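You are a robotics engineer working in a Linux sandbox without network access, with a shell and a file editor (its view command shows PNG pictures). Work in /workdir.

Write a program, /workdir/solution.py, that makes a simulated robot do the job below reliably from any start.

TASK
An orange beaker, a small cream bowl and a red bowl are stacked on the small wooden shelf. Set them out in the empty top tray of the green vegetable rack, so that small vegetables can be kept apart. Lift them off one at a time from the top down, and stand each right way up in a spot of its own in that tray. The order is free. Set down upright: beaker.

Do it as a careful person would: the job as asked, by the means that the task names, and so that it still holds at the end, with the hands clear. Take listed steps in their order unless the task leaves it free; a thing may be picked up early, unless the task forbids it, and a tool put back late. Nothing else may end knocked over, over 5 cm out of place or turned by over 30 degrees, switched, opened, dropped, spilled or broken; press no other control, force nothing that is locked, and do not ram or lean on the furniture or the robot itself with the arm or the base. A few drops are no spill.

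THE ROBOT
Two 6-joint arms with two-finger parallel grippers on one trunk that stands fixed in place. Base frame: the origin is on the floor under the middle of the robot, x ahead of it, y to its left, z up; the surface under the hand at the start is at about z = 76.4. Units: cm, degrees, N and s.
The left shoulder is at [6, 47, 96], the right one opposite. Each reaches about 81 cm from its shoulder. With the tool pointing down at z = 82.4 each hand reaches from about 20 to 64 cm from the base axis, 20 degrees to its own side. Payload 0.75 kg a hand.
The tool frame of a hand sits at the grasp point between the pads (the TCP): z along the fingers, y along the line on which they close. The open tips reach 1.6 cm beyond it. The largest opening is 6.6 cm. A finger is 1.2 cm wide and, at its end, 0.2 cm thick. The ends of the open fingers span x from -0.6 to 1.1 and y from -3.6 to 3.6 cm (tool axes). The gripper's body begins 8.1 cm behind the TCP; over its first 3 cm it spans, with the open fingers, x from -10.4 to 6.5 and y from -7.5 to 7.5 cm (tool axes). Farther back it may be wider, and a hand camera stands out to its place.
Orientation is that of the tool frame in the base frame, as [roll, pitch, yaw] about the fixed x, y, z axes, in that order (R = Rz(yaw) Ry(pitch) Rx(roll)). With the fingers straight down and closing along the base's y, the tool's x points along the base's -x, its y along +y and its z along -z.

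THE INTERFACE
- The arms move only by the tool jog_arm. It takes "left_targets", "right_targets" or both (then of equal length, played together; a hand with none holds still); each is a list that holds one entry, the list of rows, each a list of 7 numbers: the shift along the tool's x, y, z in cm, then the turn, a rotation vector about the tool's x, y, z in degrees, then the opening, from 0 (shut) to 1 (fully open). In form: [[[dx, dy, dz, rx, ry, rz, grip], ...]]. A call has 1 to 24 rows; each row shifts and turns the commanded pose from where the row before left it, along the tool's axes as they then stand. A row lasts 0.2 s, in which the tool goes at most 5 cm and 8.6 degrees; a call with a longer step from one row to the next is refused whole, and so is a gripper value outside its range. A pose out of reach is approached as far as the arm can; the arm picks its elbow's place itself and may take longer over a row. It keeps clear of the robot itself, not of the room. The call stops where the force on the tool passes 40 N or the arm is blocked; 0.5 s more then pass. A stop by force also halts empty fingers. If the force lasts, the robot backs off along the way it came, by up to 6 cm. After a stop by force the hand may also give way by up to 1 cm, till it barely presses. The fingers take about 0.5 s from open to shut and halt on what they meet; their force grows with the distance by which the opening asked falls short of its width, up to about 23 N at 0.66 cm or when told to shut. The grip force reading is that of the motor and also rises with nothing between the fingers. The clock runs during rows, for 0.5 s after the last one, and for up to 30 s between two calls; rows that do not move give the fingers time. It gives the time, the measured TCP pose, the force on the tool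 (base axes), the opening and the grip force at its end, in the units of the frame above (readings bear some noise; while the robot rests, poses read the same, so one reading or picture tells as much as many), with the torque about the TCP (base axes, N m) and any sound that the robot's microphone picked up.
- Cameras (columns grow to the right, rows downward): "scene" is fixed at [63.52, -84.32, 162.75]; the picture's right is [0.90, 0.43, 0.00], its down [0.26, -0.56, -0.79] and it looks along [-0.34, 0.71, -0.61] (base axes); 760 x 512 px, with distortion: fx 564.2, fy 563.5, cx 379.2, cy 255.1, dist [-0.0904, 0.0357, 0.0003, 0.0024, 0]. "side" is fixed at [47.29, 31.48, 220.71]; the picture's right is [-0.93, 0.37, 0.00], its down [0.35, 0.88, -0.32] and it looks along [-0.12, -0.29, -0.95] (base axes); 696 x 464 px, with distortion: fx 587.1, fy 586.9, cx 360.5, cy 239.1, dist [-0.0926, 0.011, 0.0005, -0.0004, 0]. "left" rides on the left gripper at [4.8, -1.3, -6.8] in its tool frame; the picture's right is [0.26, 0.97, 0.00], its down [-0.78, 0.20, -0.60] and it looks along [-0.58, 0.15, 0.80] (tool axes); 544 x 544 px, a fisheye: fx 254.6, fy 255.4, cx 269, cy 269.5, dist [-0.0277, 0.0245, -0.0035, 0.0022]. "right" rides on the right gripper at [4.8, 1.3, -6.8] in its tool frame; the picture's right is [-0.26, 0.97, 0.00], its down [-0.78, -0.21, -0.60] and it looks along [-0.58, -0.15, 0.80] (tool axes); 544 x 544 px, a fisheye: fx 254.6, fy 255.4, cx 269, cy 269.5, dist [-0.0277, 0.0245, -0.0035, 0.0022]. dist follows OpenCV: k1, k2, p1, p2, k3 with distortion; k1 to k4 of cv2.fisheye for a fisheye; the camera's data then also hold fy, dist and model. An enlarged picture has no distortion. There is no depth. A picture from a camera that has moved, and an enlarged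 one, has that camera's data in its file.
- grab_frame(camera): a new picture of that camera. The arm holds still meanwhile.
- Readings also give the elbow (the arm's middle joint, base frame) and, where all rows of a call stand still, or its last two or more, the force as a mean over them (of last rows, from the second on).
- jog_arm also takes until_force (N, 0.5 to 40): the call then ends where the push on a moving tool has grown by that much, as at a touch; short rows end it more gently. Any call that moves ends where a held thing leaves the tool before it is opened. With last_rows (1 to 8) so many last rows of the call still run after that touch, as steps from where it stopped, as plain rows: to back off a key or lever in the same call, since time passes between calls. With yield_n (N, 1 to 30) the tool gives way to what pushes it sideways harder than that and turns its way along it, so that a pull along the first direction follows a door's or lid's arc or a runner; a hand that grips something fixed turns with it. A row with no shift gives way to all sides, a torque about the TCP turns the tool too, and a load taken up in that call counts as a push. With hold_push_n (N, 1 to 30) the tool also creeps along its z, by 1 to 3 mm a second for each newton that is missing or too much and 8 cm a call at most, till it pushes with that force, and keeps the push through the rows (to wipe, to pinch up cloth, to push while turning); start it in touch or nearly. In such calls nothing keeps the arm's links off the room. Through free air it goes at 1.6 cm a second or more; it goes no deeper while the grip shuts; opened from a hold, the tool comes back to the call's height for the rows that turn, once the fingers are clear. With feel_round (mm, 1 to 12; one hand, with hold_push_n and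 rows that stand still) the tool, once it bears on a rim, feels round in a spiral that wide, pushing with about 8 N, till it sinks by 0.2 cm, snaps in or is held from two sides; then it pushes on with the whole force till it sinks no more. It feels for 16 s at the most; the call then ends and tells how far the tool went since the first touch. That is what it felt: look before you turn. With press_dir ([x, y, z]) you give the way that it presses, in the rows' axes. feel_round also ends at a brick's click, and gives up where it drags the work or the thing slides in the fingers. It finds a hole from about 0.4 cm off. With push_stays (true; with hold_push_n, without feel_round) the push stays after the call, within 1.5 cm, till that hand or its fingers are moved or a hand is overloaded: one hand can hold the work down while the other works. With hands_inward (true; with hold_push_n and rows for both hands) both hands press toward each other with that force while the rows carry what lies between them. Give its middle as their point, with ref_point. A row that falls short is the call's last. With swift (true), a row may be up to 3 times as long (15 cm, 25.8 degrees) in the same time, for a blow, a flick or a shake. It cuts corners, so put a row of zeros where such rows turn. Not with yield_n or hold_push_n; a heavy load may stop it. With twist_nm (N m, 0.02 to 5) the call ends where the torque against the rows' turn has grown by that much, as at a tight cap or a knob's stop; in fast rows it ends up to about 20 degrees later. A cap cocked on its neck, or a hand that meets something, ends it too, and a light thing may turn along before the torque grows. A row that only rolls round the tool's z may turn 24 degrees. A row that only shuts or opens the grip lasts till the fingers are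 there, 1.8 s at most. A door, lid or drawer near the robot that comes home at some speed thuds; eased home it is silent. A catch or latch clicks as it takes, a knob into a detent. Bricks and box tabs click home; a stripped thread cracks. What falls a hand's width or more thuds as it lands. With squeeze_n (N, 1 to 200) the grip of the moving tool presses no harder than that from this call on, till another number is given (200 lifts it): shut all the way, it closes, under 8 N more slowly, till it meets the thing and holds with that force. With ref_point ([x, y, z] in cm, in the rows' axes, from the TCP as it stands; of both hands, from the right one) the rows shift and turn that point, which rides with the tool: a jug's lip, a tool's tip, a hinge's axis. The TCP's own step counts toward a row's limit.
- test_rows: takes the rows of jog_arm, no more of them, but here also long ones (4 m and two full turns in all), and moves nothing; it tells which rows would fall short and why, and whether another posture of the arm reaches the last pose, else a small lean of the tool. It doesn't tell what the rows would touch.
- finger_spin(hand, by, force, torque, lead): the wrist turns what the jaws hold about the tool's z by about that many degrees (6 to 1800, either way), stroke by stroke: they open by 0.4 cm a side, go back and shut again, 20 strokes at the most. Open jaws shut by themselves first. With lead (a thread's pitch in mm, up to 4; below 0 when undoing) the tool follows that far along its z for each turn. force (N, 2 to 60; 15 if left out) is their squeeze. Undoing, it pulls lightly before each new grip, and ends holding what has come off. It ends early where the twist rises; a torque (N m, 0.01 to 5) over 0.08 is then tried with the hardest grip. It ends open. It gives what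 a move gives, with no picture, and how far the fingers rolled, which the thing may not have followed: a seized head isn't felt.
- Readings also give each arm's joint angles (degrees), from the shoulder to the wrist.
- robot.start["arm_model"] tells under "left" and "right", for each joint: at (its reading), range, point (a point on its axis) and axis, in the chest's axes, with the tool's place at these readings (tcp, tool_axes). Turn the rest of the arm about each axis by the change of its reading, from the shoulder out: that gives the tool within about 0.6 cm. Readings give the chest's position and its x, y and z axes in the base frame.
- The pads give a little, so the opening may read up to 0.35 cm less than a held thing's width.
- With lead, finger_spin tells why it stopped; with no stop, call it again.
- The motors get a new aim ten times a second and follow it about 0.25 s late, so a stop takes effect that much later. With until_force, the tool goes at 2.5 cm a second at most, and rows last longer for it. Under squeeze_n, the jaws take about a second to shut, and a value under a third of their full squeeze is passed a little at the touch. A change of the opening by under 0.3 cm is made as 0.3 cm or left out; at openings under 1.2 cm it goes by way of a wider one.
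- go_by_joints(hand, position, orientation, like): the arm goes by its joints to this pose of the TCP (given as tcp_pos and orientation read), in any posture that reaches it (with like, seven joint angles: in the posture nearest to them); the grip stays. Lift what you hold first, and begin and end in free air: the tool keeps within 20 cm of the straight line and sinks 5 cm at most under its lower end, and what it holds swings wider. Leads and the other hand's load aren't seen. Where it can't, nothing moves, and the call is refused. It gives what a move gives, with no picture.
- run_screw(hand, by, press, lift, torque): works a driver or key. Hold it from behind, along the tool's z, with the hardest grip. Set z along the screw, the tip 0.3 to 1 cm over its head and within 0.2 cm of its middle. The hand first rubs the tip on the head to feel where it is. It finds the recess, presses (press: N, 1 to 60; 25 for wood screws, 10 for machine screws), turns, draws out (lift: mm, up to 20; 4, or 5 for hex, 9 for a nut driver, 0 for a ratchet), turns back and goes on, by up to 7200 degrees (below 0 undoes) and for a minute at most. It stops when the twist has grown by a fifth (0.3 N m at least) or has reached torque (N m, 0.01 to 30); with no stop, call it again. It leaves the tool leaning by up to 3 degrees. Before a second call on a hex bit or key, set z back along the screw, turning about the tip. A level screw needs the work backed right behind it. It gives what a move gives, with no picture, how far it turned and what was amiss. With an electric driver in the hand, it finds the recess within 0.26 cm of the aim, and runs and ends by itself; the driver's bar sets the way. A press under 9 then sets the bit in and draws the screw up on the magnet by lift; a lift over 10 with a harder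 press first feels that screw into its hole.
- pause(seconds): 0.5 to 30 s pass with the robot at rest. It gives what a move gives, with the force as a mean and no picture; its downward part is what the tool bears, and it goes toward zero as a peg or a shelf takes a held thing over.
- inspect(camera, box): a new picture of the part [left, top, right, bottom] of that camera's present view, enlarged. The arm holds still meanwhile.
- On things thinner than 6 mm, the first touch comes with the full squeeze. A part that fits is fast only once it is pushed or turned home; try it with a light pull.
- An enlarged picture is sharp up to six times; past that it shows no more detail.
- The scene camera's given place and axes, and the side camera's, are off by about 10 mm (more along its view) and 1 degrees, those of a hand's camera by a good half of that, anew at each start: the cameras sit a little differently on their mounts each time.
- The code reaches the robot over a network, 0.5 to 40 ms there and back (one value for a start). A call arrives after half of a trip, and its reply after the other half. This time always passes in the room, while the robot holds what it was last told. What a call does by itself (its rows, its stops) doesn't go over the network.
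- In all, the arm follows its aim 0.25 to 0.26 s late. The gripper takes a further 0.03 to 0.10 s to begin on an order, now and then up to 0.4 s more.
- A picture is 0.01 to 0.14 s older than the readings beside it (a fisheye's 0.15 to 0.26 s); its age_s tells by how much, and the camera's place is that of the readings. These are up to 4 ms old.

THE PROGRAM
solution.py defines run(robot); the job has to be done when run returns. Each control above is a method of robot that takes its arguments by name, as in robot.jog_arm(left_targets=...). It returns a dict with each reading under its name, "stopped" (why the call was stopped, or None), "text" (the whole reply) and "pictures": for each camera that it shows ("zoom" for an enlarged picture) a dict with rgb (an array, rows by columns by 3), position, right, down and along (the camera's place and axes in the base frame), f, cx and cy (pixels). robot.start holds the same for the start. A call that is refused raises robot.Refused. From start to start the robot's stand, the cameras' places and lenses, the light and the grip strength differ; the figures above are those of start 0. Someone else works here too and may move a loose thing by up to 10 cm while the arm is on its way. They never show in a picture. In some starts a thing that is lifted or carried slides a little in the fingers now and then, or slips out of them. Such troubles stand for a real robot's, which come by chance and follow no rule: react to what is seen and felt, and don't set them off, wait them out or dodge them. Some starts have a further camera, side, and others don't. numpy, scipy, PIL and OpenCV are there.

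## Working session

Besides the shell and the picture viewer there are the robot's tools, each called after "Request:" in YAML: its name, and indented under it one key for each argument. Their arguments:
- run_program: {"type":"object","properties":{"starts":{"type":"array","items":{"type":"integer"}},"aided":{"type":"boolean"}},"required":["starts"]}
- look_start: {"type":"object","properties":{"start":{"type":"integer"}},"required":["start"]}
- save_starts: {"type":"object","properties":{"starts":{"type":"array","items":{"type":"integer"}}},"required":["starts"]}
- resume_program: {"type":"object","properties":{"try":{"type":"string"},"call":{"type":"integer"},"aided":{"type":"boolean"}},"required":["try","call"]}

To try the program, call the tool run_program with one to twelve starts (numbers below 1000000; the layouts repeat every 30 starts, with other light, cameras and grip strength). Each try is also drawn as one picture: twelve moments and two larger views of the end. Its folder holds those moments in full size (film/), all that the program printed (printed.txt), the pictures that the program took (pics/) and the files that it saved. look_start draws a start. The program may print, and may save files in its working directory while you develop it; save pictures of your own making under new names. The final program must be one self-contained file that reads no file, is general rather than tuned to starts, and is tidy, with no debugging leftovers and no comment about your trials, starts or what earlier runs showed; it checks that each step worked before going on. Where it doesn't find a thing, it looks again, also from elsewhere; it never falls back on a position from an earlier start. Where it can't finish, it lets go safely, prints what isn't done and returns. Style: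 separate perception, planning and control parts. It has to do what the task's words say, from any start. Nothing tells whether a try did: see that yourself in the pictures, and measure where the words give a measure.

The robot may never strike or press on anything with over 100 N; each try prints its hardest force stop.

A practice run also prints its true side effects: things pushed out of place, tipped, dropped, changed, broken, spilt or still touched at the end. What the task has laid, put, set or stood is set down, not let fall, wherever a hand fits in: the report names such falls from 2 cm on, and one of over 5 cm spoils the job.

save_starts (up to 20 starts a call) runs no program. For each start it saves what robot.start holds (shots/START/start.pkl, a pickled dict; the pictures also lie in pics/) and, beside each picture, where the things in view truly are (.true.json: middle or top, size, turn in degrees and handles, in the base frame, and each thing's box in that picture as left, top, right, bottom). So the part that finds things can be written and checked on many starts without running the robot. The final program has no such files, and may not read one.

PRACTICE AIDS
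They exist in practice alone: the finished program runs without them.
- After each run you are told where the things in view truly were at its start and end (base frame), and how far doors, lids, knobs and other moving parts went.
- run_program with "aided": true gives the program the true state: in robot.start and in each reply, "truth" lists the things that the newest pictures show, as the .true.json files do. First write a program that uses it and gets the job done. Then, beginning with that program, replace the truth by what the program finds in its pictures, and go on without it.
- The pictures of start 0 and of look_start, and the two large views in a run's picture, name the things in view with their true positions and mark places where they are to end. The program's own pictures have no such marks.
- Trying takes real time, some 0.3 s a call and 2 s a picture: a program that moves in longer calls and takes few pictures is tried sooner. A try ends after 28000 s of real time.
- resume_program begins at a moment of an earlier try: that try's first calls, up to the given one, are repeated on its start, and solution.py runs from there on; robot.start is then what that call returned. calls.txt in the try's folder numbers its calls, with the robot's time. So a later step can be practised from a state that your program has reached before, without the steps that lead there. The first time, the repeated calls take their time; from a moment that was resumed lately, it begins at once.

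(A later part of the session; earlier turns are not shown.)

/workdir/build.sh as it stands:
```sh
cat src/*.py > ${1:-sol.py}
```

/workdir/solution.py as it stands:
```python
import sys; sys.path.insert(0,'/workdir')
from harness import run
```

View /workdir/runs/041_start5007/film.png

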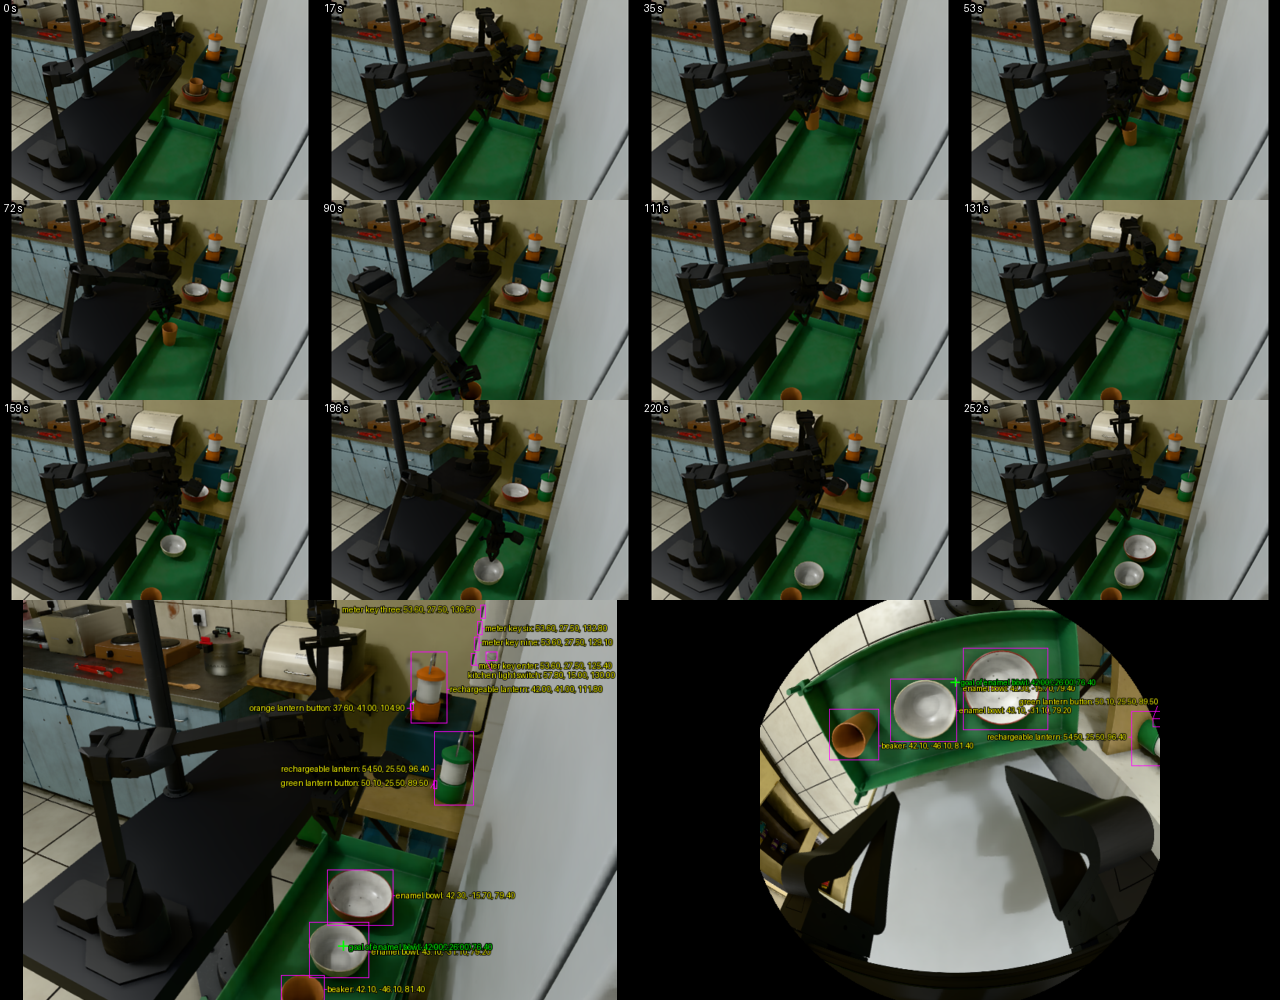

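```bash
cd /workdir && cat > t43.py <<'EOF'
import re,glob,numpy as np
np.set_printoptions(precision=1,suppress=True)
num=lambda s:np.array([float(x) for x in re.findall(r'-?\d+\.?\d*',s)])
for d in sorted(glob.glob('runs/0[2-4]*/log.txt')):
    hand=None;last={};out=[];put=None;plan=None;fit=None;state={}
    for l in open(d):
        m=re.match(r'\s+#\d+ grab_frame (\w+)',l)
        if m: hand=m.group(1)
        m=re.match(r"PLAN (.*) Grip\(hand='(\w+)'",l)
        if m: plan=m.groups()
        m=re.match(r'PUT \(array\(\[(.*?)\]',l)
        if m and plan: state[plan[0]]=dict(hand=plan[1],spot=num(m.group(1)),fit=None,L=None,R=None);cur=state[plan[0]];out.append((plan[0],cur))
        m=re.match(r'\s+TRAY .* ([\d.]+)$',l)
        if m and hand=='left' and out and out[-1][1]['fit'] is None: out[-1][1]['fit']=float(m.group(1))
        m=re.match(r'\s+RIM (.*?) \[(.*?)\]',l)
        if m and m.group(1) in state:
            s=state[m.group(1)]
            if hand=='left' and s['R'] is None: s['L']=num(m.group(2))
            if hand=='right' and s['R'] is None and s['L'] is not None: s['R']=num(m.group(2))
    t=''
    for w,s in out:
        if s['hand']=='left' and s['R'] is not None:
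            t+=f" {w[0]} f{s['fit'] or 0:.0f} L-R {(s['L']-s['R'])[:2]} e{(s['R']-s['spot'])[:2]}"
    if ' r ' in t: print(d[5:8],d[14:-8],re.sub(r'\s+',' ',t).replace('[ ','['))
EOF
python3 t43.py
```

```text
020 11  b f36 L-R [0.8 1.9] e[1. -2.8] c f24 L-R [1.1 2.9] e[-0.6 -3.8] r f10 L-R [1.9 2.2] e[-1.8 -2.7]
020 14  b f42 L-R [1. -0.] e[-0.1 -0.1] c f50 L-R [0.3 0.2] e[0.3 -1. ] r f38 L-R [0.6 0.8] e[0.7 -0.2]
020 22  b f43 L-R [0.1 -0.7] e[0.6 0.2] c f13 L-R [0.2 -1. ] e[0.4 0.6] r f9 L-R [0.1 0.2] e[0.3 -1.2]
020 41  b f34 L-R [0.9 1.8] e[1.1 -2.4] c f28 L-R [3.5 -1.1] e[-2.5 0.6] r f22 L-R [1.6 1.8] e[-0.5 -1.5]
020 43  b f35 L-R [-0.2 0.4] e[0.3 0.4] c f31 L-R [-0.1 0.4] e[-0.3 -0.9] r f30 L-R [-0.6 0.6] e[0.1 -0.7]
021 11  b f46 L-R [0.8 1.9] e[0.8 -2.4] c f34 L-R [1. 1.4] e[-0.1 -1.9] r f10 L-R [1.6 2.1] e[-0.9 -3.1]
021 44  b f38 L-R [0.3 0. ] e[0.6 -0.3] c f14 L-R [0.4 0.4] e[0.2 -0.8] r f31 L-R [0.4 1. ] e[0.8 -1. ]
021 46  b f44 L-R [0.2 1.1] e[0.6 0.1] c f46 L-R [0.4 0.9] e[0.4 0.1] r f26 L-R [0.3 1.3] e[0.2 -0.4]
021 47  b f28 L-R [-0.5 -0.4] e[1.4 -0.5] c f19 L-R [-0.4 -0.6] e[1. -0.3] r f35 L-R [0.6 0.4] e[-0. -0.5]
022 49  b f42 L-R [-0.5 0.4] e[2.3 0.5] c f29 L-R [-0.1 0.2] e[1.8 0.3] r f25 L-R [1.2 1.7] e[0. -1.1]
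022 50  b f25 L-R [-0.6 -0.1] e[1.1 -0.4] c f40 L-R [-0.2 -0.1] e[0. 1.2] r f9 L-R [0.1 0.8] e[0.2 -1. ]
022 51  b f41 L-R [0. 1.6] e[0.3 -0.7] c f22 L-R [-0.1 1.5] e[0. -1.] r f20 L-R [0.2 1.4] e[-0. -1.8]
022 52  b f40 L-R [0.3 -1.2] e[0.1 0.9] c f8 L-R [0.1 -0.9] e[0.3 0.4] r f38 L-R [0.5 0.2] e[0.5 -0.3]
023 53  b f32 L-R [-0.1 0.1] e[0.8 -0.7] c f26 L-R [0. -0.3] e[0.9 -1. ] r f22 L-R [-0.2 0.6] e[1. -1.5]
023 54  b f43 L-R [0.9 0.4] e[-1. -0.2] c f37 L-R [-0.8 -0.1] e[-0.5 -0.2] r f20 L-R [0.3 0.9] e[0. -0.9]
023 55  b f40 L-R [0. 1.] e[-0.6 -2.2] c f16 L-R [-0.1 1.4] e[0.5 -2. ] r f16 L-R [-0.8 1.1] e[0.8 -1.5]
023 56  b f34 L-R [-5.5 4.1] e[5.5 -3.6] c f34 L-R [-0.1 0.6] e[0.6 -0. ] r f7 L-R [0.3 1.2] e[-0.2 -1.9]
024 57  b f21 L-R [0.3 1.6] e[0.3 -1.9] c f6 L-R [0.5 1.4] e[-0.4 -2. ] r f14 L-R [1.3 2.2] e[-1.4 -2.9]
024 59  b f34 L-R [-0.8 -1.9] e[0.4 2.1] c f30 L-R [-0.9 -2.5] e[1.1 1.8] r f50 L-R [0. -0.5] e[-0.1 0.1]
026 61  b f43 L-R [-0.8 0.3] e[0.6 -0.3] c f30 L-R [-0.9 0.1] e[1.4 0.4] r f27 L-R [-0.4 0.5] e[0.7 -0.3]
026 62  b f21 L-R [0. 0.1] e[0.2 0.2] c f15 L-R [-0. -1.1] e[0.1 0.5] r f19 L-R [0.2 0.2] e[-0.1 -0.8]
028 62  b f21 L-R [-0.1 -0.8] e[0.3 0.8] c f15 L-R [0. -1.5] e[0.2 1.1] r f33 L-R [0.2 0.4] e[-0. -0.1]
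030 64  b f34 L-R [-0.4 -0.4] e[0.8 0.8] c f18 L-R [-0. -0.6] e[0.4 0.2] r f24 L-R [0.2 0.7] e[0. -1.]
030 65  b f24 L-R [0.6 1.3] e[-0.6 -0.9] c f16 L-R [0.9 0.9] e[-0.8 -1.4] r f30 L-R [0.6 1.5] e[0.4 -0.1]
030 67  b f35 L-R [-4.7 7. ] e[4.8 -5.8] c f25 L-R [-0.1 1.7] e[0. -1.5] r f21 L-R [0.1 1.8] e[0.2 -1.6]
030 68  b f37 L-R [-1.5 5. ] e[1.4 -5.2] c f13 L-R [0.6 0.4] e[0. -0.8] r f24 L-R [0.3 1. ] e[-0.2 -0.4]
030 70  b f39 L-R [-0.8 1. ] e[0.4 -0.6] c f33 L-R [-0.7 0.9] e[0.6 -0.5] r f31 L-R [-0.4 1.1] e[0.1 -0.9]
030 71  b f18 L-R [0.8 2.1] e[-0.5 -2.7] c f0 L-R [1. 2.1] e[-0.6 -2.7] r f26 L-R [1.6 1.9] e[-0.2 -2. ]
031 73  b f35 L-R [-0.2 0.1] e[-0.1 -0.6] c f31 L-R [-0.3 0.1] e[-0.3 -0.3] r f26 L-R [-0.4 0.9] e[0.1 -0.7]
031 74  b f29 L-R [0.2 5.8] e[0.9 -6.6] c f26 L-R [0.4 0.2] e[-0. -0.1] r f24 L-R [0.2 0.8] e[0.9 -0.7]
032 76  b f38 L-R [-0. 1.] e[0.5 -0.3] c f18 L-R [0.1 0.7] e[0.1 -1.4] r f6 L-R [0.5 1.4] e[-0.6 -1.9]
032 77  b f43 L-R [-0.4 0.1] e[0.1 0.6] c f40 L-R [-0.3 -0.1] e[0.6 0.4] r f21 L-R [0.3 0.7] e[-0.4 -0.8]
032 78  b f70 L-R [1. -0.4] e[-0.1 -0.3] r f6 L-R [0.3 0.4] e[-0.1 -0.4]
032 79  b f46 L-R [-0.5 0.2] e[2.3 0.9] c f10 L-R [-0.3 0.1] e[0.3 -0.7] r f15 L-R [1.1 1.6] e[-1. -2.5]
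032 80  b f43 L-R [-0.6 -0.2] e[1. -0.2] c f47 L-R [-0.8 -0.4] e[1.3 0.8] r f18 L-R [0.2 0.7] e[0.3 -1. ]
032 81  b f38 L-R [-0.1 1.5] e[0.3 -0.6] c f24 L-R [-0.1 1.5] e[0.4 -1.2] r f24 L-R [0.2 0.9] e[0.1 -0.9]
040 5023  b f40 L-R [-5.5 -0.8] e[5.6 1.6] c f27 L-R [-0.1 0.3] e[-0.1 -0.4] r f26 L-R [-0.2 0.7] e[0.3 -0.4]
041 5007  b f17 L-R [0.1 1.8] e[-0.3 -2.5] c f26 L-R [0.6 1.1] e[0.6 -1.4] r f10 L-R [1.3 2.5] e[-1.2 -3. ]
041 5017  b f44 L-R [0.1 1.3] e[0.9 -0.6] c f37 L-R [0.3 1.6] e[0.7 -0.6] r f29 L-R [0.3 1.8] e[0.1 -1.6]
041 5021  b f32 L-R [0.6 1.9] e[1. -2.1] c f6 L-R [0.6 2.1] e[-0.5 -2.5] r f23 L-R [1.3 2.1] e[-0.4 -1.8]
041 5029  b f54 L-R [-0.3 0.7] e[2. 1.2] c f31 L-R [0.1 0.4] e[1.8 0.4] r f26 L-R [1.3 1.5] e[0.4 -0.8]
041 5086  b f47 L-R [0.4 1.2] e[0.8 0.4] c f4 L-R [0.4 0.9] e[0.2 -1.5] r f3 L-R [0.8 1.7] e[-0.6 -2. ]
```

```bash
cd /workdir && sh build.sh solution.py && cp solution.py final_v2.py && md5sum solution.py && wc -l solution.py && awk 'length>120' solution.py | wc -l && grep -n -E "open\(|pickle|/workdir|truth|import " solution.py; diff final_v1.py solution.py
```

```text
0e298562d03880e69b4370b4da562129  solution.py
1765 solution.py
0
9:from copy import copy
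10:from dataclasses import dataclass, replace
11:from itertools import product
13:import cv2
14:import numpy as np
15:from scipy.spatial.transform import Rotation
1203a1204,1211
> def way_back(hand, start):
>     """Poses from among unknown things to over the robot's plate: upward and straight toward the hand's shoulder."""
>     offset = start.pos - SHOULDERS[hand]
>     front = ROBOT_PLATE[0] - SHOULDERS[hand][0]
>     place = flat(SHOULDERS[hand] + offset * front / max(offset[0], front)) + rest_pose(hand).pos[2] * UP
>     return glide(start, Pose(place, start.rot), 2.0, detour=2.0 * UP)
> 
> 
1450a1459
>         """Looks for the tray from where the hands start, and draws them back from whatever they hang among."""
1451a1461,1462
>         for arm in self.arms.values():
>             arm.follow(way_back(arm.hand, arm.pose))
```

Request:
run_program:
  starts: [2000,2001,2002,2003,2004,2005,2006,2007,2008,2009,2010,2011]

```text
start 2000: the program ran to its end; ended at 221 s after 205 calls; force stops 0; side effects: none; picture: runs/042_start2000/film.png
truly, at the start (base frame, cm): beaker middle [39.0, 18.0, 92.9], turned -90.0 degrees; top vegetable tray top [42.0, -26.0, 76.4], turned -90.0 degrees; enamel bowl middle [39.0, 18.0, 90.0], turned -90.0 degrees; enamel bowl middle [39.0, 18.0, 89.5], turned -90.0 degrees; meter key enter middle [53.6, 27.5, 125.4], slid to -0.0 (shut 0.0, open 0.3); orange lantern button middle [37.6, 41.0, 104.9], slid to -0.0 (shut 0.0, open 0.3); rechargeable lantern middle [42.0, 41.0, 111.8], turned -90.0 degrees; green lantern button middle [50.1, 25.5, 89.5], slid to -0.0 (shut 0.0, open 0.3); rechargeable lantern middle [54.5, 25.5, 96.4], turned -90.0 degrees; galley light switch middle [57.8, 15.0,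 142.0], turned to 50.0 degrees (shut 0.0, open 50.0)
truly, at the end (base frame, cm): beaker middle [42.3, -45.3, 81.4], turned 159.0 degrees; top vegetable tray top [42.0, -26.0, 76.4], turned -90.0 degrees; enamel bowl middle [40.9, -31.6, 79.2], turned 176.0 degrees; enamel bowl middle [42.2, -14.8, 79.4], turned 171.0 degrees; orange lantern button middle [37.6, 41.0, 104.9], slid to -0.0 (shut 0.0, open 0.3); rechargeable lantern middle [42.0, 41.0, 111.8], turned -90.0 degrees; meter key enter middle [53.6, 27.5, 125.4], slid to -0.0 (shut 0.0, open 0.3); battery charge switch middle [31.8, 56.0, 93.0], turned to -0.0 degrees (shut 0.0, open 50.0); green lantern button middle [50.1, 25.5, 89.5], slid to -0.0 (shut 0.0, open 0.3); rechargeable lantern middle [54.5, 25.5, 96.4], turned -90.0 degrees
truly, parts that move: meter key enter slides from 0 (shut) to 3 (open) mm: -0 at the start, -0 to -0 on the way, -0 at the end; orange lantern button slides from 0 (shut) to 3 (open) mm: -0 at the start, -0 to -0 on the way, -0 at the end; green lantern button slides from 0 (shut) to 3 (open) mm: -0 at the start, -0 to -0 on the way, -0 at the end; galley light switch turns from 0 (shut) to 50 (open) degrees: 50 at the start, 50 to 50 on the way, 50 at the end; battery charge switch turns from 0 (shut) to 50 (open) degrees: -0 at the start, -0 to -0 on the way, -0 at the end
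Done.

start 2001: the program ran to its end; ended at 227 s after 203 calls; force stops 0; side effects: none; picture: runs/042_start2001/film.png
truly, at the start (base frame, cm): beaker middle [39.0, 23.0, 92.9], turned -90.0 degrees; top vegetable tray top [42.0, -21.0, 76.4], turned -90.0 degrees; enamel bowl middle [39.0, 23.0, 90.0], turned -90.0 degrees; enamel bowl middle [39.0, 23.0, 89.5], turned -90.0 degrees; kitchen light switch middle [57.8, 20.0, 130.0], turned to 50.0 degrees (shut 0.0, open 50.0); meter key enter middle [53.6, 32.5, 125.4], slid to -0.0 (shut 0.0, open 0.3); meter key nine middle [53.6, 32.5, 129.1], slid to -0.0 (shut 0.0, open 0.3); orange lantern button middle [37.6, 46.0, 104.9], slid to -0.0 (shut 0.0, open 0.3); green lantern button middle [50.1, 30.5, 89.5], slid to -0.0 (shut 0.0, open 0.3); meter key zero middle [53.6, 36.0, 125.4], slid to -0.0 (shut 0.0, open 0.3); rechargeable lantern middle [42.0, 46.0, 111.8], turned -90.0 degrees; rechargeable lantern middle [54.5, 30.5, 96.4], turned -90.0 degrees; meter key six middle [53.6, 32.5, 132.8], slid to -0.0 (shut 0.0, open 0.3); meter key eight middle [53.6, 36.0, 129.1], slid to -0.0 (shut 0.0, open 0.3); meter key clear middle [53.6, 39.5, 125.4], slid to -0.0 (shut 0.0, open 0.3); meter key three middle [53.6, 32.5, 136.5], slid to -0.0 (shut 0.0, open 0.3)
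truly, at the end (base frame, cm): beaker middle [43.7, -40.0, 81.4], turned -148.0 degrees; top vegetable tray top [42.0, -21.0, 76.4], turned -90.0 degrees; enamel bowl middle [43.3, -24.1, 79.2], turned -124.0 degrees; enamel bowl middle [43.6, -7.7, 79.4], turned -134.0 degrees; rechargeable lantern middle [42.0, 46.0, 111.8], turned -90.0 degrees; meter key enter middle [53.6, 32.5, 125.4], slid to -0.0 (shut 0.0, open 0.3); meter key zero middle [53.6, 36.0, 125.4], slid to -0.0 (shut 0.0, open 0.3); meter key nine middle [53.6, 32.5, 129.1], slid to -0.0 (shut 0.0, open 0.3); meter key clear middle [53.6, 39.5, 125.4], slid to -0.0 (shut 0.0, open 0.3); meter key eight middle [53.6, 36.0, 129.1], slid to -0.0 (shut 0.0, open 0.3); meter key six middle [53.6, 32.5, 132.8], slid to -0.0 (shut 0.0, open 0.3); meter key seven middle [53.6, 39.5, 129.1], slid to -0.0 (shut 0.0, open 0.3); meter key five middle [53.6, 36.0, 132.8], slid to -0.0 (shut 0.0, open 0.3); meter key four middle [53.6, 39.5, 132.8], slid to -0.0 (shut 0.0, open 0.3); meter key three middle [53.6, 32.5, 136.5], slid to -0.0 (shut 0.0, open 0.3); green lantern button middle [50.1, 30.5, 89.5], slid to -0.0 (shut 0.0, open 0.3)
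truly, parts that move: kitchen light switch turns from 0 (shut) to 50 (open) degrees: 50 at the start, 50 to 50 on the way, 50 at the end; meter key enter slides from 0 (shut) to 3 (open) mm: -0 at the start, -0 to -0 on the way, -0 at the end; meter key nine slides from 0 (shut) to 3 (open) mm: -0 at the start, -0 to -0 on the way, -0 at the end; orange lantern button slides from 0 (shut) to 3 (open) mm: -0 at the start, -0 to -0 on the way, -0 at the end; green lantern button slides from 0 (shut) to 3 (open) mm: -0 at the start, -0 to -0 on the way, -0 at the end; meter key zero slides from 0 (shut) to 3 (open) mm: -0 at the start, -0 to -0 on the way, -0 at the end; meter key six slides from 0 (shut) to 3 (open) mm: -0 at the start, -0 to -0 on the way, -0 at the end; meter key eight slides from 0 (shut) to 3 (open) mm: -0 at the start, -0 to -0 on the way, -0 at the end
Done.

start 2002: the program ran to its end; ended at 255 s after 221 calls; force stops 0; side effects: none; picture: runs/042_start2002/film.png
truly, at the start (base frame, cm): beaker middle [39.0, 18.0, 92.9], turned -90.0 degrees; top vegetable tray top [42.0, -26.0, 76.4], turned -90.0 degrees; enamel bowl middle [39.0, 18.0, 90.0], turned -90.0 degrees; enamel bowl middle [39.0, 18.0, 89.5], turned -90.0 degrees; meter key enter middle [53.6, 27.5, 125.4], slid to -0.0 (shut 0.0, open 0.3); kitchen light switch middle [57.8, 15.0, 130.0], turned to 50.0 degrees (shut 0.0, open 50.0); orange lantern button middle [37.6, 41.0, 104.9], slid to -0.0 (shut 0.0, open 0.3); meter key nine middle [53.6, 27.5, 129.1], slid to -0.0 (shut 0.0, open 0.3); rechargeable lantern middle [42.0, 41.0, 111.8], turned -90.0 degrees; meter key zero middle [53.6, 31.0, 125.4], slid to -0.0 (shut 0.0, open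 0.3); green lantern button middle [50.1, 25.5, 89.5], slid to -0.0 (shut 0.0, open 0.3); rechargeable lantern middle [54.5, 25.5, 96.4], turned -90.0 degrees; meter key six middle [53.6, 27.5, 132.8], slid to -0.0 (shut 0.0, open 0.3); meter key eight middle [53.6, 31.0, 129.1], slid to -0.0 (shut 0.0, open 0.3); meter key clear middle [53.6, 34.5, 125.4], slid to -0.0 (shut 0.0, open 0.3); meter key five middle [53.6, 31.0, 132.8], slid to -0.0 (shut 0.0, open 0.3)
truly, at the end (base frame, cm): beaker middle [43.5, -45.6, 81.4], turned 172.0 degrees; top vegetable tray top [42.0, -26.0, 76.4], turned -90.0 degrees; enamel bowl middle [42.4, -31.7, 79.2], turned 172.0 degrees; enamel bowl middle [43.4, -13.4, 79.4], turned -178.0 degrees; orange lantern button middle [37.6, 41.0, 104.9], slid to -0.0 (shut 0.0, open 0.3); rechargeable lantern middle [42.0, 41.0, 111.8], turned -90.0 degrees; meter key enter middle [53.6, 27.5, 125.4], slid to -0.0 (shut 0.0, open 0.3); meter key zero middle [53.6, 31.0, 125.4], slid to -0.0 (shut 0.0, open 0.3); meter key clear middle [53.6, 34.5, 125.4], slid to -0.0 (shut 0.0, open 0.3); meter key nine middle [53.6, 27.5, 129.1], slid to -0.0 (shut 0.0, open 0.3); meter key eight middle [53.6, 31.0, 129.1], slid to -0.0 (shut 0.0, open 0.3); battery charge switch middle [31.8, 56.0, 93.0], turned to -0.0 degrees (shut 0.0, open 50.0); meter key seven middle [53.6, 34.5, 129.1], slid to -0.0 (shut 0.0, open 0.3); meter key six middle [53.6, 27.5, 132.8], slid to -0.0 (shut 0.0, open 0.3); meter key five middle [53.6, 31.0, 132.8], slid to -0.0 (shut 0.0, open 0.3); meter key four middle [53.6, 34.5, 132.8], slid to -0.0 (shut 0.0, open 0.3)
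truly, parts that move: meter key enter slides from 0 (shut) to 3 (open) mm: -0 at the start, -0 to -0 on the way, -0 at the end; kitchen light switch turns from 0 (shut) to 50 (open) degrees: 50 at the start, 50 to 50 on the way, 50 at the end; orange lantern button slides from 0 (shut) to 3 (open) mm: -0 at the start, -0 to -0 on the way, -0 at the end; meter key nine slides from 0 (shut) to 3 (open) mm: -0 at the start, -0 to -0 on the way, -0 at the end; meter key zero slides from 0 (shut) to 3 (open) mm: -0 at the start, -0 to -0 on the way, -0 at the end; green lantern button slides from 0 (shut) to 3 (open) mm: -0 at the start, -0 to -0 on the way, -0 at the end; meter key six slides from 0 (shut) to 3 (open) mm: -0 at the start, -0 to -0 on the way, -0 at the end; meter key eight slides from 0 (shut) to 3 (open) mm: -0 at the start, -0 to -0 on the way, -0 at the end
Moved: the cream bowl is no longer where its grip was planned
Done.

start 2003: the program ran to its end; ended at 243 s after 212 calls; force stops 0; side effects: none; picture: runs/042_start2003/film.png
truly, at the start (base frame, cm): beaker middle [39.0, 23.0, 92.9], turned -90.0 degrees; top vegetable tray top [42.0, -21.0, 76.4], turned -90.0 degrees; enamel bowl middle [39.0, 23.0, 90.0], turned -90.0 degrees; enamel bowl middle [39.0, 23.0, 89.5], turned -90.0 degrees; kitchen light switch middle [57.8, 20.0, 130.0], turned to 50.0 degrees (shut 0.0, open 50.0); meter key enter middle [53.6, 32.5, 125.4], slid to -0.0 (shut 0.0, open 0.3); meter key nine middle [53.6, 32.5, 129.1], slid to -0.0 (shut 0.0, open 0.3); rechargeable lantern middle [42.0, 46.0, 111.8], turned -90.0 degrees; meter key zero middle [53.6, 36.0, 125.4], slid to -0.0 (shut 0.0, open 0.3); green lantern button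 middle [50.1, 30.5, 89.5], slid to -0.0 (shut 0.0, open 0.3); rechargeable lantern middle [54.5, 30.5, 96.4], turned -90.0 degrees; meter key six middle [53.6, 32.5, 132.8], slid to -0.0 (shut 0.0, open 0.3); meter key eight middle [53.6, 36.0, 129.1], slid to -0.0 (shut 0.0, open 0.3); meter key clear middle [53.6, 39.5, 125.4], slid to -0.0 (shut 0.0, open 0.3); meter key three middle [53.6, 32.5, 136.5], slid to -0.0 (shut 0.0, open 0.3); meter key five middle [53.6, 36.0, 132.8], slid to -0.0 (shut 0.0, open 0.3)
truly, at the end (base frame, cm): beaker middle [41.4, -40.5, 81.4], turned -108.0 degrees; top vegetable tray top [42.0, -21.0, 76.4], turned -90.0 degrees; enamel bowl middle [43.0, -25.7, 79.2], turned -131.0 degrees; enamel bowl middle [43.7, -6.7, 79.4], turned -130.0 degrees; rechargeable lantern middle [42.0, 46.0, 111.8], turned -90.0 degrees; meter key enter middle [53.6, 32.5, 125.4], slid to -0.0 (shut 0.0, open 0.3); meter key zero middle [53.6, 36.0, 125.4], slid to -0.0 (shut 0.0, open 0.3); meter key nine middle [53.6, 32.5, 129.1], slid to -0.0 (shut 0.0, open 0.3); meter key eight middle [53.6, 36.0, 129.1], slid to -0.0 (shut 0.0, open 0.3); meter key clear middle [53.6, 39.5, 125.4], slid to -0.0 (shut 0.0, open 0.3); meter key six middle [53.6, 32.5, 132.8], slid to -0.0 (shut 0.0, open 0.3); meter key seven middle [53.6, 39.5, 129.1], slid to -0.0 (shut 0.0, open 0.3); meter key five middle [53.6, 36.0, 132.8], slid to -0.0 (shut 0.0, open 0.3); meter key four middle [53.6, 39.5, 132.8], slid to -0.0 (shut 0.0, open 0.3); meter key three middle [53.6, 32.5, 136.5], slid to -0.0 (shut 0.0, open 0.3); meter key two middle [53.6, 36.0, 136.5], slid to -0.0 (shut 0.0, open 0.3)
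truly, parts that move: kitchen light switch turns from 0 (shut) to 50 (open) degrees: 50 at the start, 50 to 50 on the way, 50 at the end; meter key enter slides from 0 (shut) to 3 (open) mm: -0 at the start, -0 to -0 on the way, -0 at the end; meter key nine slides from 0 (shut) to 3 (open) mm: -0 at the start, -0 to -0 on the way, -0 at the end; meter key zero slides from 0 (shut) to 3 (open) mm: -0 at the start, -0 to -0 on the way, -0 at the end; green lantern button slides from 0 (shut) to 3 (open) mm: -0 at the start, -0 to -0 on the way, -0 at the end; meter key six slides from 0 (shut) to 3 (open) mm: -0 at the start, -0 to -0 on the way, -0 at the end; meter key eight slides from 0 (shut) to 3 (open) mm: -0 at the start, -0 to -0 on the way, -0 at the end; meter key clear slides from 0 (shut) to 3 (open) mm: -0 at the start, -0 to -0 on the way, -0 at the end
Moved: the beaker is no longer where its grip was planned
Done.

start 2004: the program ran to its end; ended at 229 s after 207 calls; force stops 0; side effects: none; picture: runs/042_start2004/film.png
truly, at the start (base frame, cm): beaker middle [39.0, 18.0, 92.9], turned -90.0 degrees; top vegetable tray top [42.0, -26.0, 76.4], turned -90.0 degrees; enamel bowl middle [39.0, 18.0, 90.0], turned -90.0 degrees; enamel bowl middle [39.0, 18.0, 89.5], turned -90.0 degrees; meter key enter middle [53.6, 27.5, 125.4], slid to -0.0 (shut 0.0, open 0.3); kitchen light switch middle [57.8, 15.0, 130.0], turned to 50.0 degrees (shut 0.0, open 50.0); orange lantern button middle [37.6, 41.0, 104.9], slid to -0.0 (shut 0.0, open 0.3); meter key nine middle [53.6, 27.5, 129.1], slid to -0.0 (shut 0.0, open 0.3); rechargeable lantern middle [42.0, 41.0, 111.8], turned -90.0 degrees; meter key zero middle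 [53.6, 31.0, 125.4], slid to -0.0 (shut 0.0, open 0.3); green lantern button middle [50.1, 25.5, 89.5], slid to -0.0 (shut 0.0, open 0.3); rechargeable lantern middle [54.5, 25.5, 96.4], turned -90.0 degrees; meter key six middle [53.6, 27.5, 132.8], slid to -0.0 (shut 0.0, open 0.3); meter key eight middle [53.6, 31.0, 129.1], slid to -0.0 (shut 0.0, open 0.3); meter key clear middle [53.6, 34.5, 125.4], slid to -0.0 (shut 0.0, open 0.3); meter key five middle [53.6, 31.0, 132.8], slid to -0.0 (shut 0.0, open 0.3)
truly, at the end (base frame, cm): beaker middle [42.8, -45.8, 81.4], turned 172.0 degrees; top vegetable tray top [42.0, -26.0, 76.4], turned -90.0 degrees; enamel bowl middle [43.9, -28.9, 79.2], turned -161.0 degrees; enamel bowl middle [41.2, -12.6, 79.4], turned 166.0 degrees; orange lantern button middle [37.6, 41.0, 104.9], slid to -0.0 (shut 0.0, open 0.3); rechargeable lantern middle [42.0, 41.0, 111.8], turned -90.0 degrees; meter key enter middle [53.6, 27.5, 125.4], slid to -0.0 (shut 0.0, open 0.3); meter key zero middle [53.6, 31.0, 125.4], slid to -0.0 (shut 0.0, open 0.3); meter key clear middle [53.6, 34.5, 125.4], slid to -0.0 (shut 0.0, open 0.3); meter key nine middle [53.6, 27.5, 129.1], slid to -0.0 (shut 0.0, open 0.3); meter key eight middle [53.6, 31.0, 129.1], slid to -0.0 (shut 0.0, open 0.3); meter key seven middle [53.6, 34.5, 129.1], slid to -0.0 (shut 0.0, open 0.3); meter key six middle [53.6, 27.5, 132.8], slid to -0.0 (shut 0.0, open 0.3); meter key five middle [53.6, 31.0, 132.8], slid to -0.0 (shut 0.0, open 0.3); meter key three middle [53.6, 27.5, 136.5], slid to -0.0 (shut 0.0, open 0.3); meter key two middle [53.6, 31.0, 136.5], slid to -0.0 (shut 0.0, open 0.3)
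truly, parts that move: meter key enter slides from 0 (shut) to 3 (open) mm: -0 at the start, -0 to -0 on the way, -0 at the end; kitchen light switch turns from 0 (shut) to 50 (open) degrees: 50 at the start, 50 to 50 on the way, 50 at the end; orange lantern button slides from 0 (shut) to 3 (open) mm: -0 at the start, -0 to -0 on the way, -0 at the end; meter key nine slides from 0 (shut) to 3 (open) mm: -0 at the start, -0 to -0 on the way, -0 at the end; meter key zero slides from 0 (shut) to 3 (open) mm: -0 at the start, -0 to -0 on the way, -0 at the end; green lantern button slides from 0 (shut) to 3 (open) mm: -0 at the start, -0 to -0 on the way, -0 at the end; meter key six slides from 0 (shut) to 3 (open) mm: -0 at the start, -0 to -0 on the way, -0 at the end; meter key eight slides from 0 (shut) to 3 (open) mm: -0 at the start, -0 to -0 on the way, -0 at the end
Done.

start 2005: the program ran to its end; ended at 256 s after 215 calls; force stops 0; side effects: none; picture: runs/042_start2005/film.png
truly, at the start (base frame, cm): beaker middle [39.0, 23.0, 92.9], turned -90.0 degrees; top vegetable tray top [42.0, -21.0, 76.4], turned -90.0 degrees; enamel bowl middle [39.0, 23.0, 90.0], turned -90.0 degrees; enamel bowl middle [39.0, 23.0, 89.5], turned -90.0 degrees; meter key enter middle [53.6, 32.5, 125.4], slid to -0.0 (shut 0.0, open 0.3); orange lantern button middle [37.6, 46.0, 104.9], slid to -0.0 (shut 0.0, open 0.3); rechargeable lantern middle [42.0, 46.0, 111.8], turned -90.0 degrees; meter key nine middle [53.6, 32.5, 129.1], slid to -0.0 (shut 0.0, open 0.3); meter key zero middle [53.6, 36.0, 125.4], slid to -0.0 (shut 0.0, open 0.3); kitchen light switch middle [57.8, 20.0, 130.0], turned to 50.0 degrees (shut 0.0, open 50.0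); green lantern button middle [50.1, 30.5, 89.5], slid to -0.0 (shut 0.0, open 0.3); rechargeable lantern middle [54.5, 30.5, 96.4], turned -90.0 degrees; meter key eight middle [53.6, 36.0, 129.1], slid to -0.0 (shut 0.0, open 0.3); meter key six middle [53.6, 32.5, 132.8], slid to -0.0 (shut 0.0, open 0.3); meter key clear middle [53.6, 39.5, 125.4], slid to -0.0 (shut 0.0, open 0.3); meter key five middle [53.6, 36.0, 132.8], slid to -0.0 (shut 0.0, open 0.3)
truly, at the end (base frame, cm): beaker middle [40.9, -40.9, 81.4], turned -80.0 degrees; top vegetable tray top [42.0, -21.0, 76.4], turned -90.0 degrees; enamel bowl middle [41.3, -23.6, 79.2], turned -119.0 degrees; enamel bowl middle [45.4, -7.1, 79.4], turned -119.0 degrees; rechargeable lantern middle [42.0, 46.0, 111.8], turned -90.0 degrees; meter key enter middle [53.6, 32.5, 125.4], slid to -0.0 (shut 0.0, open 0.3); meter key zero middle [53.6, 36.0, 125.4], slid to -0.0 (shut 0.0, open 0.3); meter key nine middle [53.6, 32.5, 129.1], slid to -0.0 (shut 0.0, open 0.3); meter key clear middle [53.6, 39.5, 125.4], slid to -0.0 (shut 0.0, open 0.3); meter key eight middle [53.6, 36.0, 129.1], slid to -0.0 (shut 0.0, open 0.3); meter key six middle [53.6, 32.5, 132.8], slid to -0.0 (shut 0.0, open 0.3); meter key seven middle [53.6, 39.5, 129.1], slid to -0.0 (shut 0.0, open 0.3); meter key five middle [53.6, 36.0, 132.8], slid to -0.0 (shut 0.0, open 0.3); meter key four middle [53.6, 39.5, 132.8], slid to -0.0 (shut 0.0, open 0.3); meter key three middle [53.6, 32.5, 136.5], slid to -0.0 (shut 0.0, open 0.3); meter key two middle [53.6, 36.0, 136.5], slid to -0.0 (shut 0.0, open 0.3)
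truly, parts that move: meter key enter slides from 0 (shut) to 3 (open) mm: -0 at the start, -0 to -0 on the way, -0 at the end; orange lantern button slides from 0 (shut) to 3 (open) mm: -0 at the start, -0 to -0 on the way, -0 at the end; meter key nine slides from 0 (shut) to 3 (open) mm: -0 at the start, -0 to -0 on the way, -0 at the end; meter key zero slides from 0 (shut) to 3 (open) mm: -0 at the start, -0 to -0 on the way, -0 at the end; kitchen light switch turns from 0 (shut) to 50 (open) degrees: 50 at the start, 50 to 50 on the way, 50 at the end; green lantern button slides from 0 (shut) to 3 (open) mm: -0 at the start, -0 to -0 on the way, -0 at the end; meter key eight slides from 0 (shut) to 3 (open) mm: -0 at the start, -0 to -0 on the way, -0 at the end; meter key six slides from 0 (shut) to 3 (open) mm: -0 at the start, -0 to -0 on the way, -0 at the end
Moved: the beaker is no longer where its grip was planned
Done.

start 2006: the program ran to its end; ended at 232 s after 206 calls; force stops 0; side effects: none; picture: runs/042_start2006/film.png
truly, at the start (base frame, cm): beaker middle [39.0, 18.0, 92.9], turned -90.0 degrees; top vegetable tray top [42.0, -26.0, 76.4], turned -90.0 degrees; enamel bowl middle [39.0, 18.0, 90.0], turned -90.0 degrees; enamel bowl middle [39.0, 18.0, 89.5], turned -90.0 degrees; meter key enter middle [53.6, 27.5, 125.4], slid to -0.0 (shut 0.0, open 0.3); orange lantern button middle [37.6, 41.0, 104.9], slid to -0.0 (shut 0.0, open 0.3); rechargeable lantern middle [42.0, 41.0, 111.8], turned -90.0 degrees; kitchen light switch middle [57.8, 15.0, 130.0], turned to 50.0 degrees (shut 0.0, open 50.0); meter key nine middle [53.6, 27.5, 129.1], slid to -0.0 (shut 0.0, open 0.3); meter key zero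 middle [53.6, 31.0, 125.4], slid to -0.0 (shut 0.0, open 0.3); green lantern button middle [50.1, 25.5, 89.5], slid to -0.0 (shut 0.0, open 0.3); rechargeable lantern middle [54.5, 25.5, 96.4], turned -90.0 degrees; meter key six middle [53.6, 27.5, 132.8], slid to -0.0 (shut 0.0, open 0.3); meter key eight middle [53.6, 31.0, 129.1], slid to -0.0 (shut 0.0, open 0.3); meter key clear middle [53.6, 34.5, 125.4], slid to -0.0 (shut 0.0, open 0.3); meter key five middle [53.6, 31.0, 132.8], slid to -0.0 (shut 0.0, open 0.3)
truly, at the end (base frame, cm): beaker middle [42.5, -45.7, 81.4], turned -166.0 degrees; top vegetable tray top [42.0, -26.0, 76.4], turned -90.0 degrees; enamel bowl middle [40.7, -30.1, 79.2], turned 143.0 degrees; enamel bowl middle [44.5, -12.9, 79.4], turned -160.0 degrees; orange lantern button middle [37.6, 41.0, 104.9], slid to -0.0 (shut 0.0, open 0.3); rechargeable lantern middle [42.0, 41.0, 111.8], turned -90.0 degrees; meter key enter middle [53.6, 27.5, 125.4], slid to -0.0 (shut 0.0, open 0.3); meter key zero middle [53.6, 31.0, 125.4], slid to -0.0 (shut 0.0, open 0.3); meter key clear middle [53.6, 34.5, 125.4], slid to -0.0 (shut 0.0, open 0.3); meter key nine middle [53.6, 27.5, 129.1], slid to -0.0 (shut 0.0, open 0.3); meter key eight middle [53.6, 31.0, 129.1], slid to -0.0 (shut 0.0, open 0.3); meter key seven middle [53.6, 34.5, 129.1], slid to -0.0 (shut 0.0, open 0.3); battery charge switch middle [31.8, 56.0, 93.0], turned to -0.0 degrees (shut 0.0, open 50.0); meter key six middle [53.6, 27.5, 132.8], slid to -0.0 (shut 0.0, open 0.3); meter key five middle [53.6, 31.0, 132.8], slid to -0.0 (shut 0.0, open 0.3); meter key four middle [53.6, 34.5, 132.8], slid to -0.0 (shut 0.0, open 0.3)
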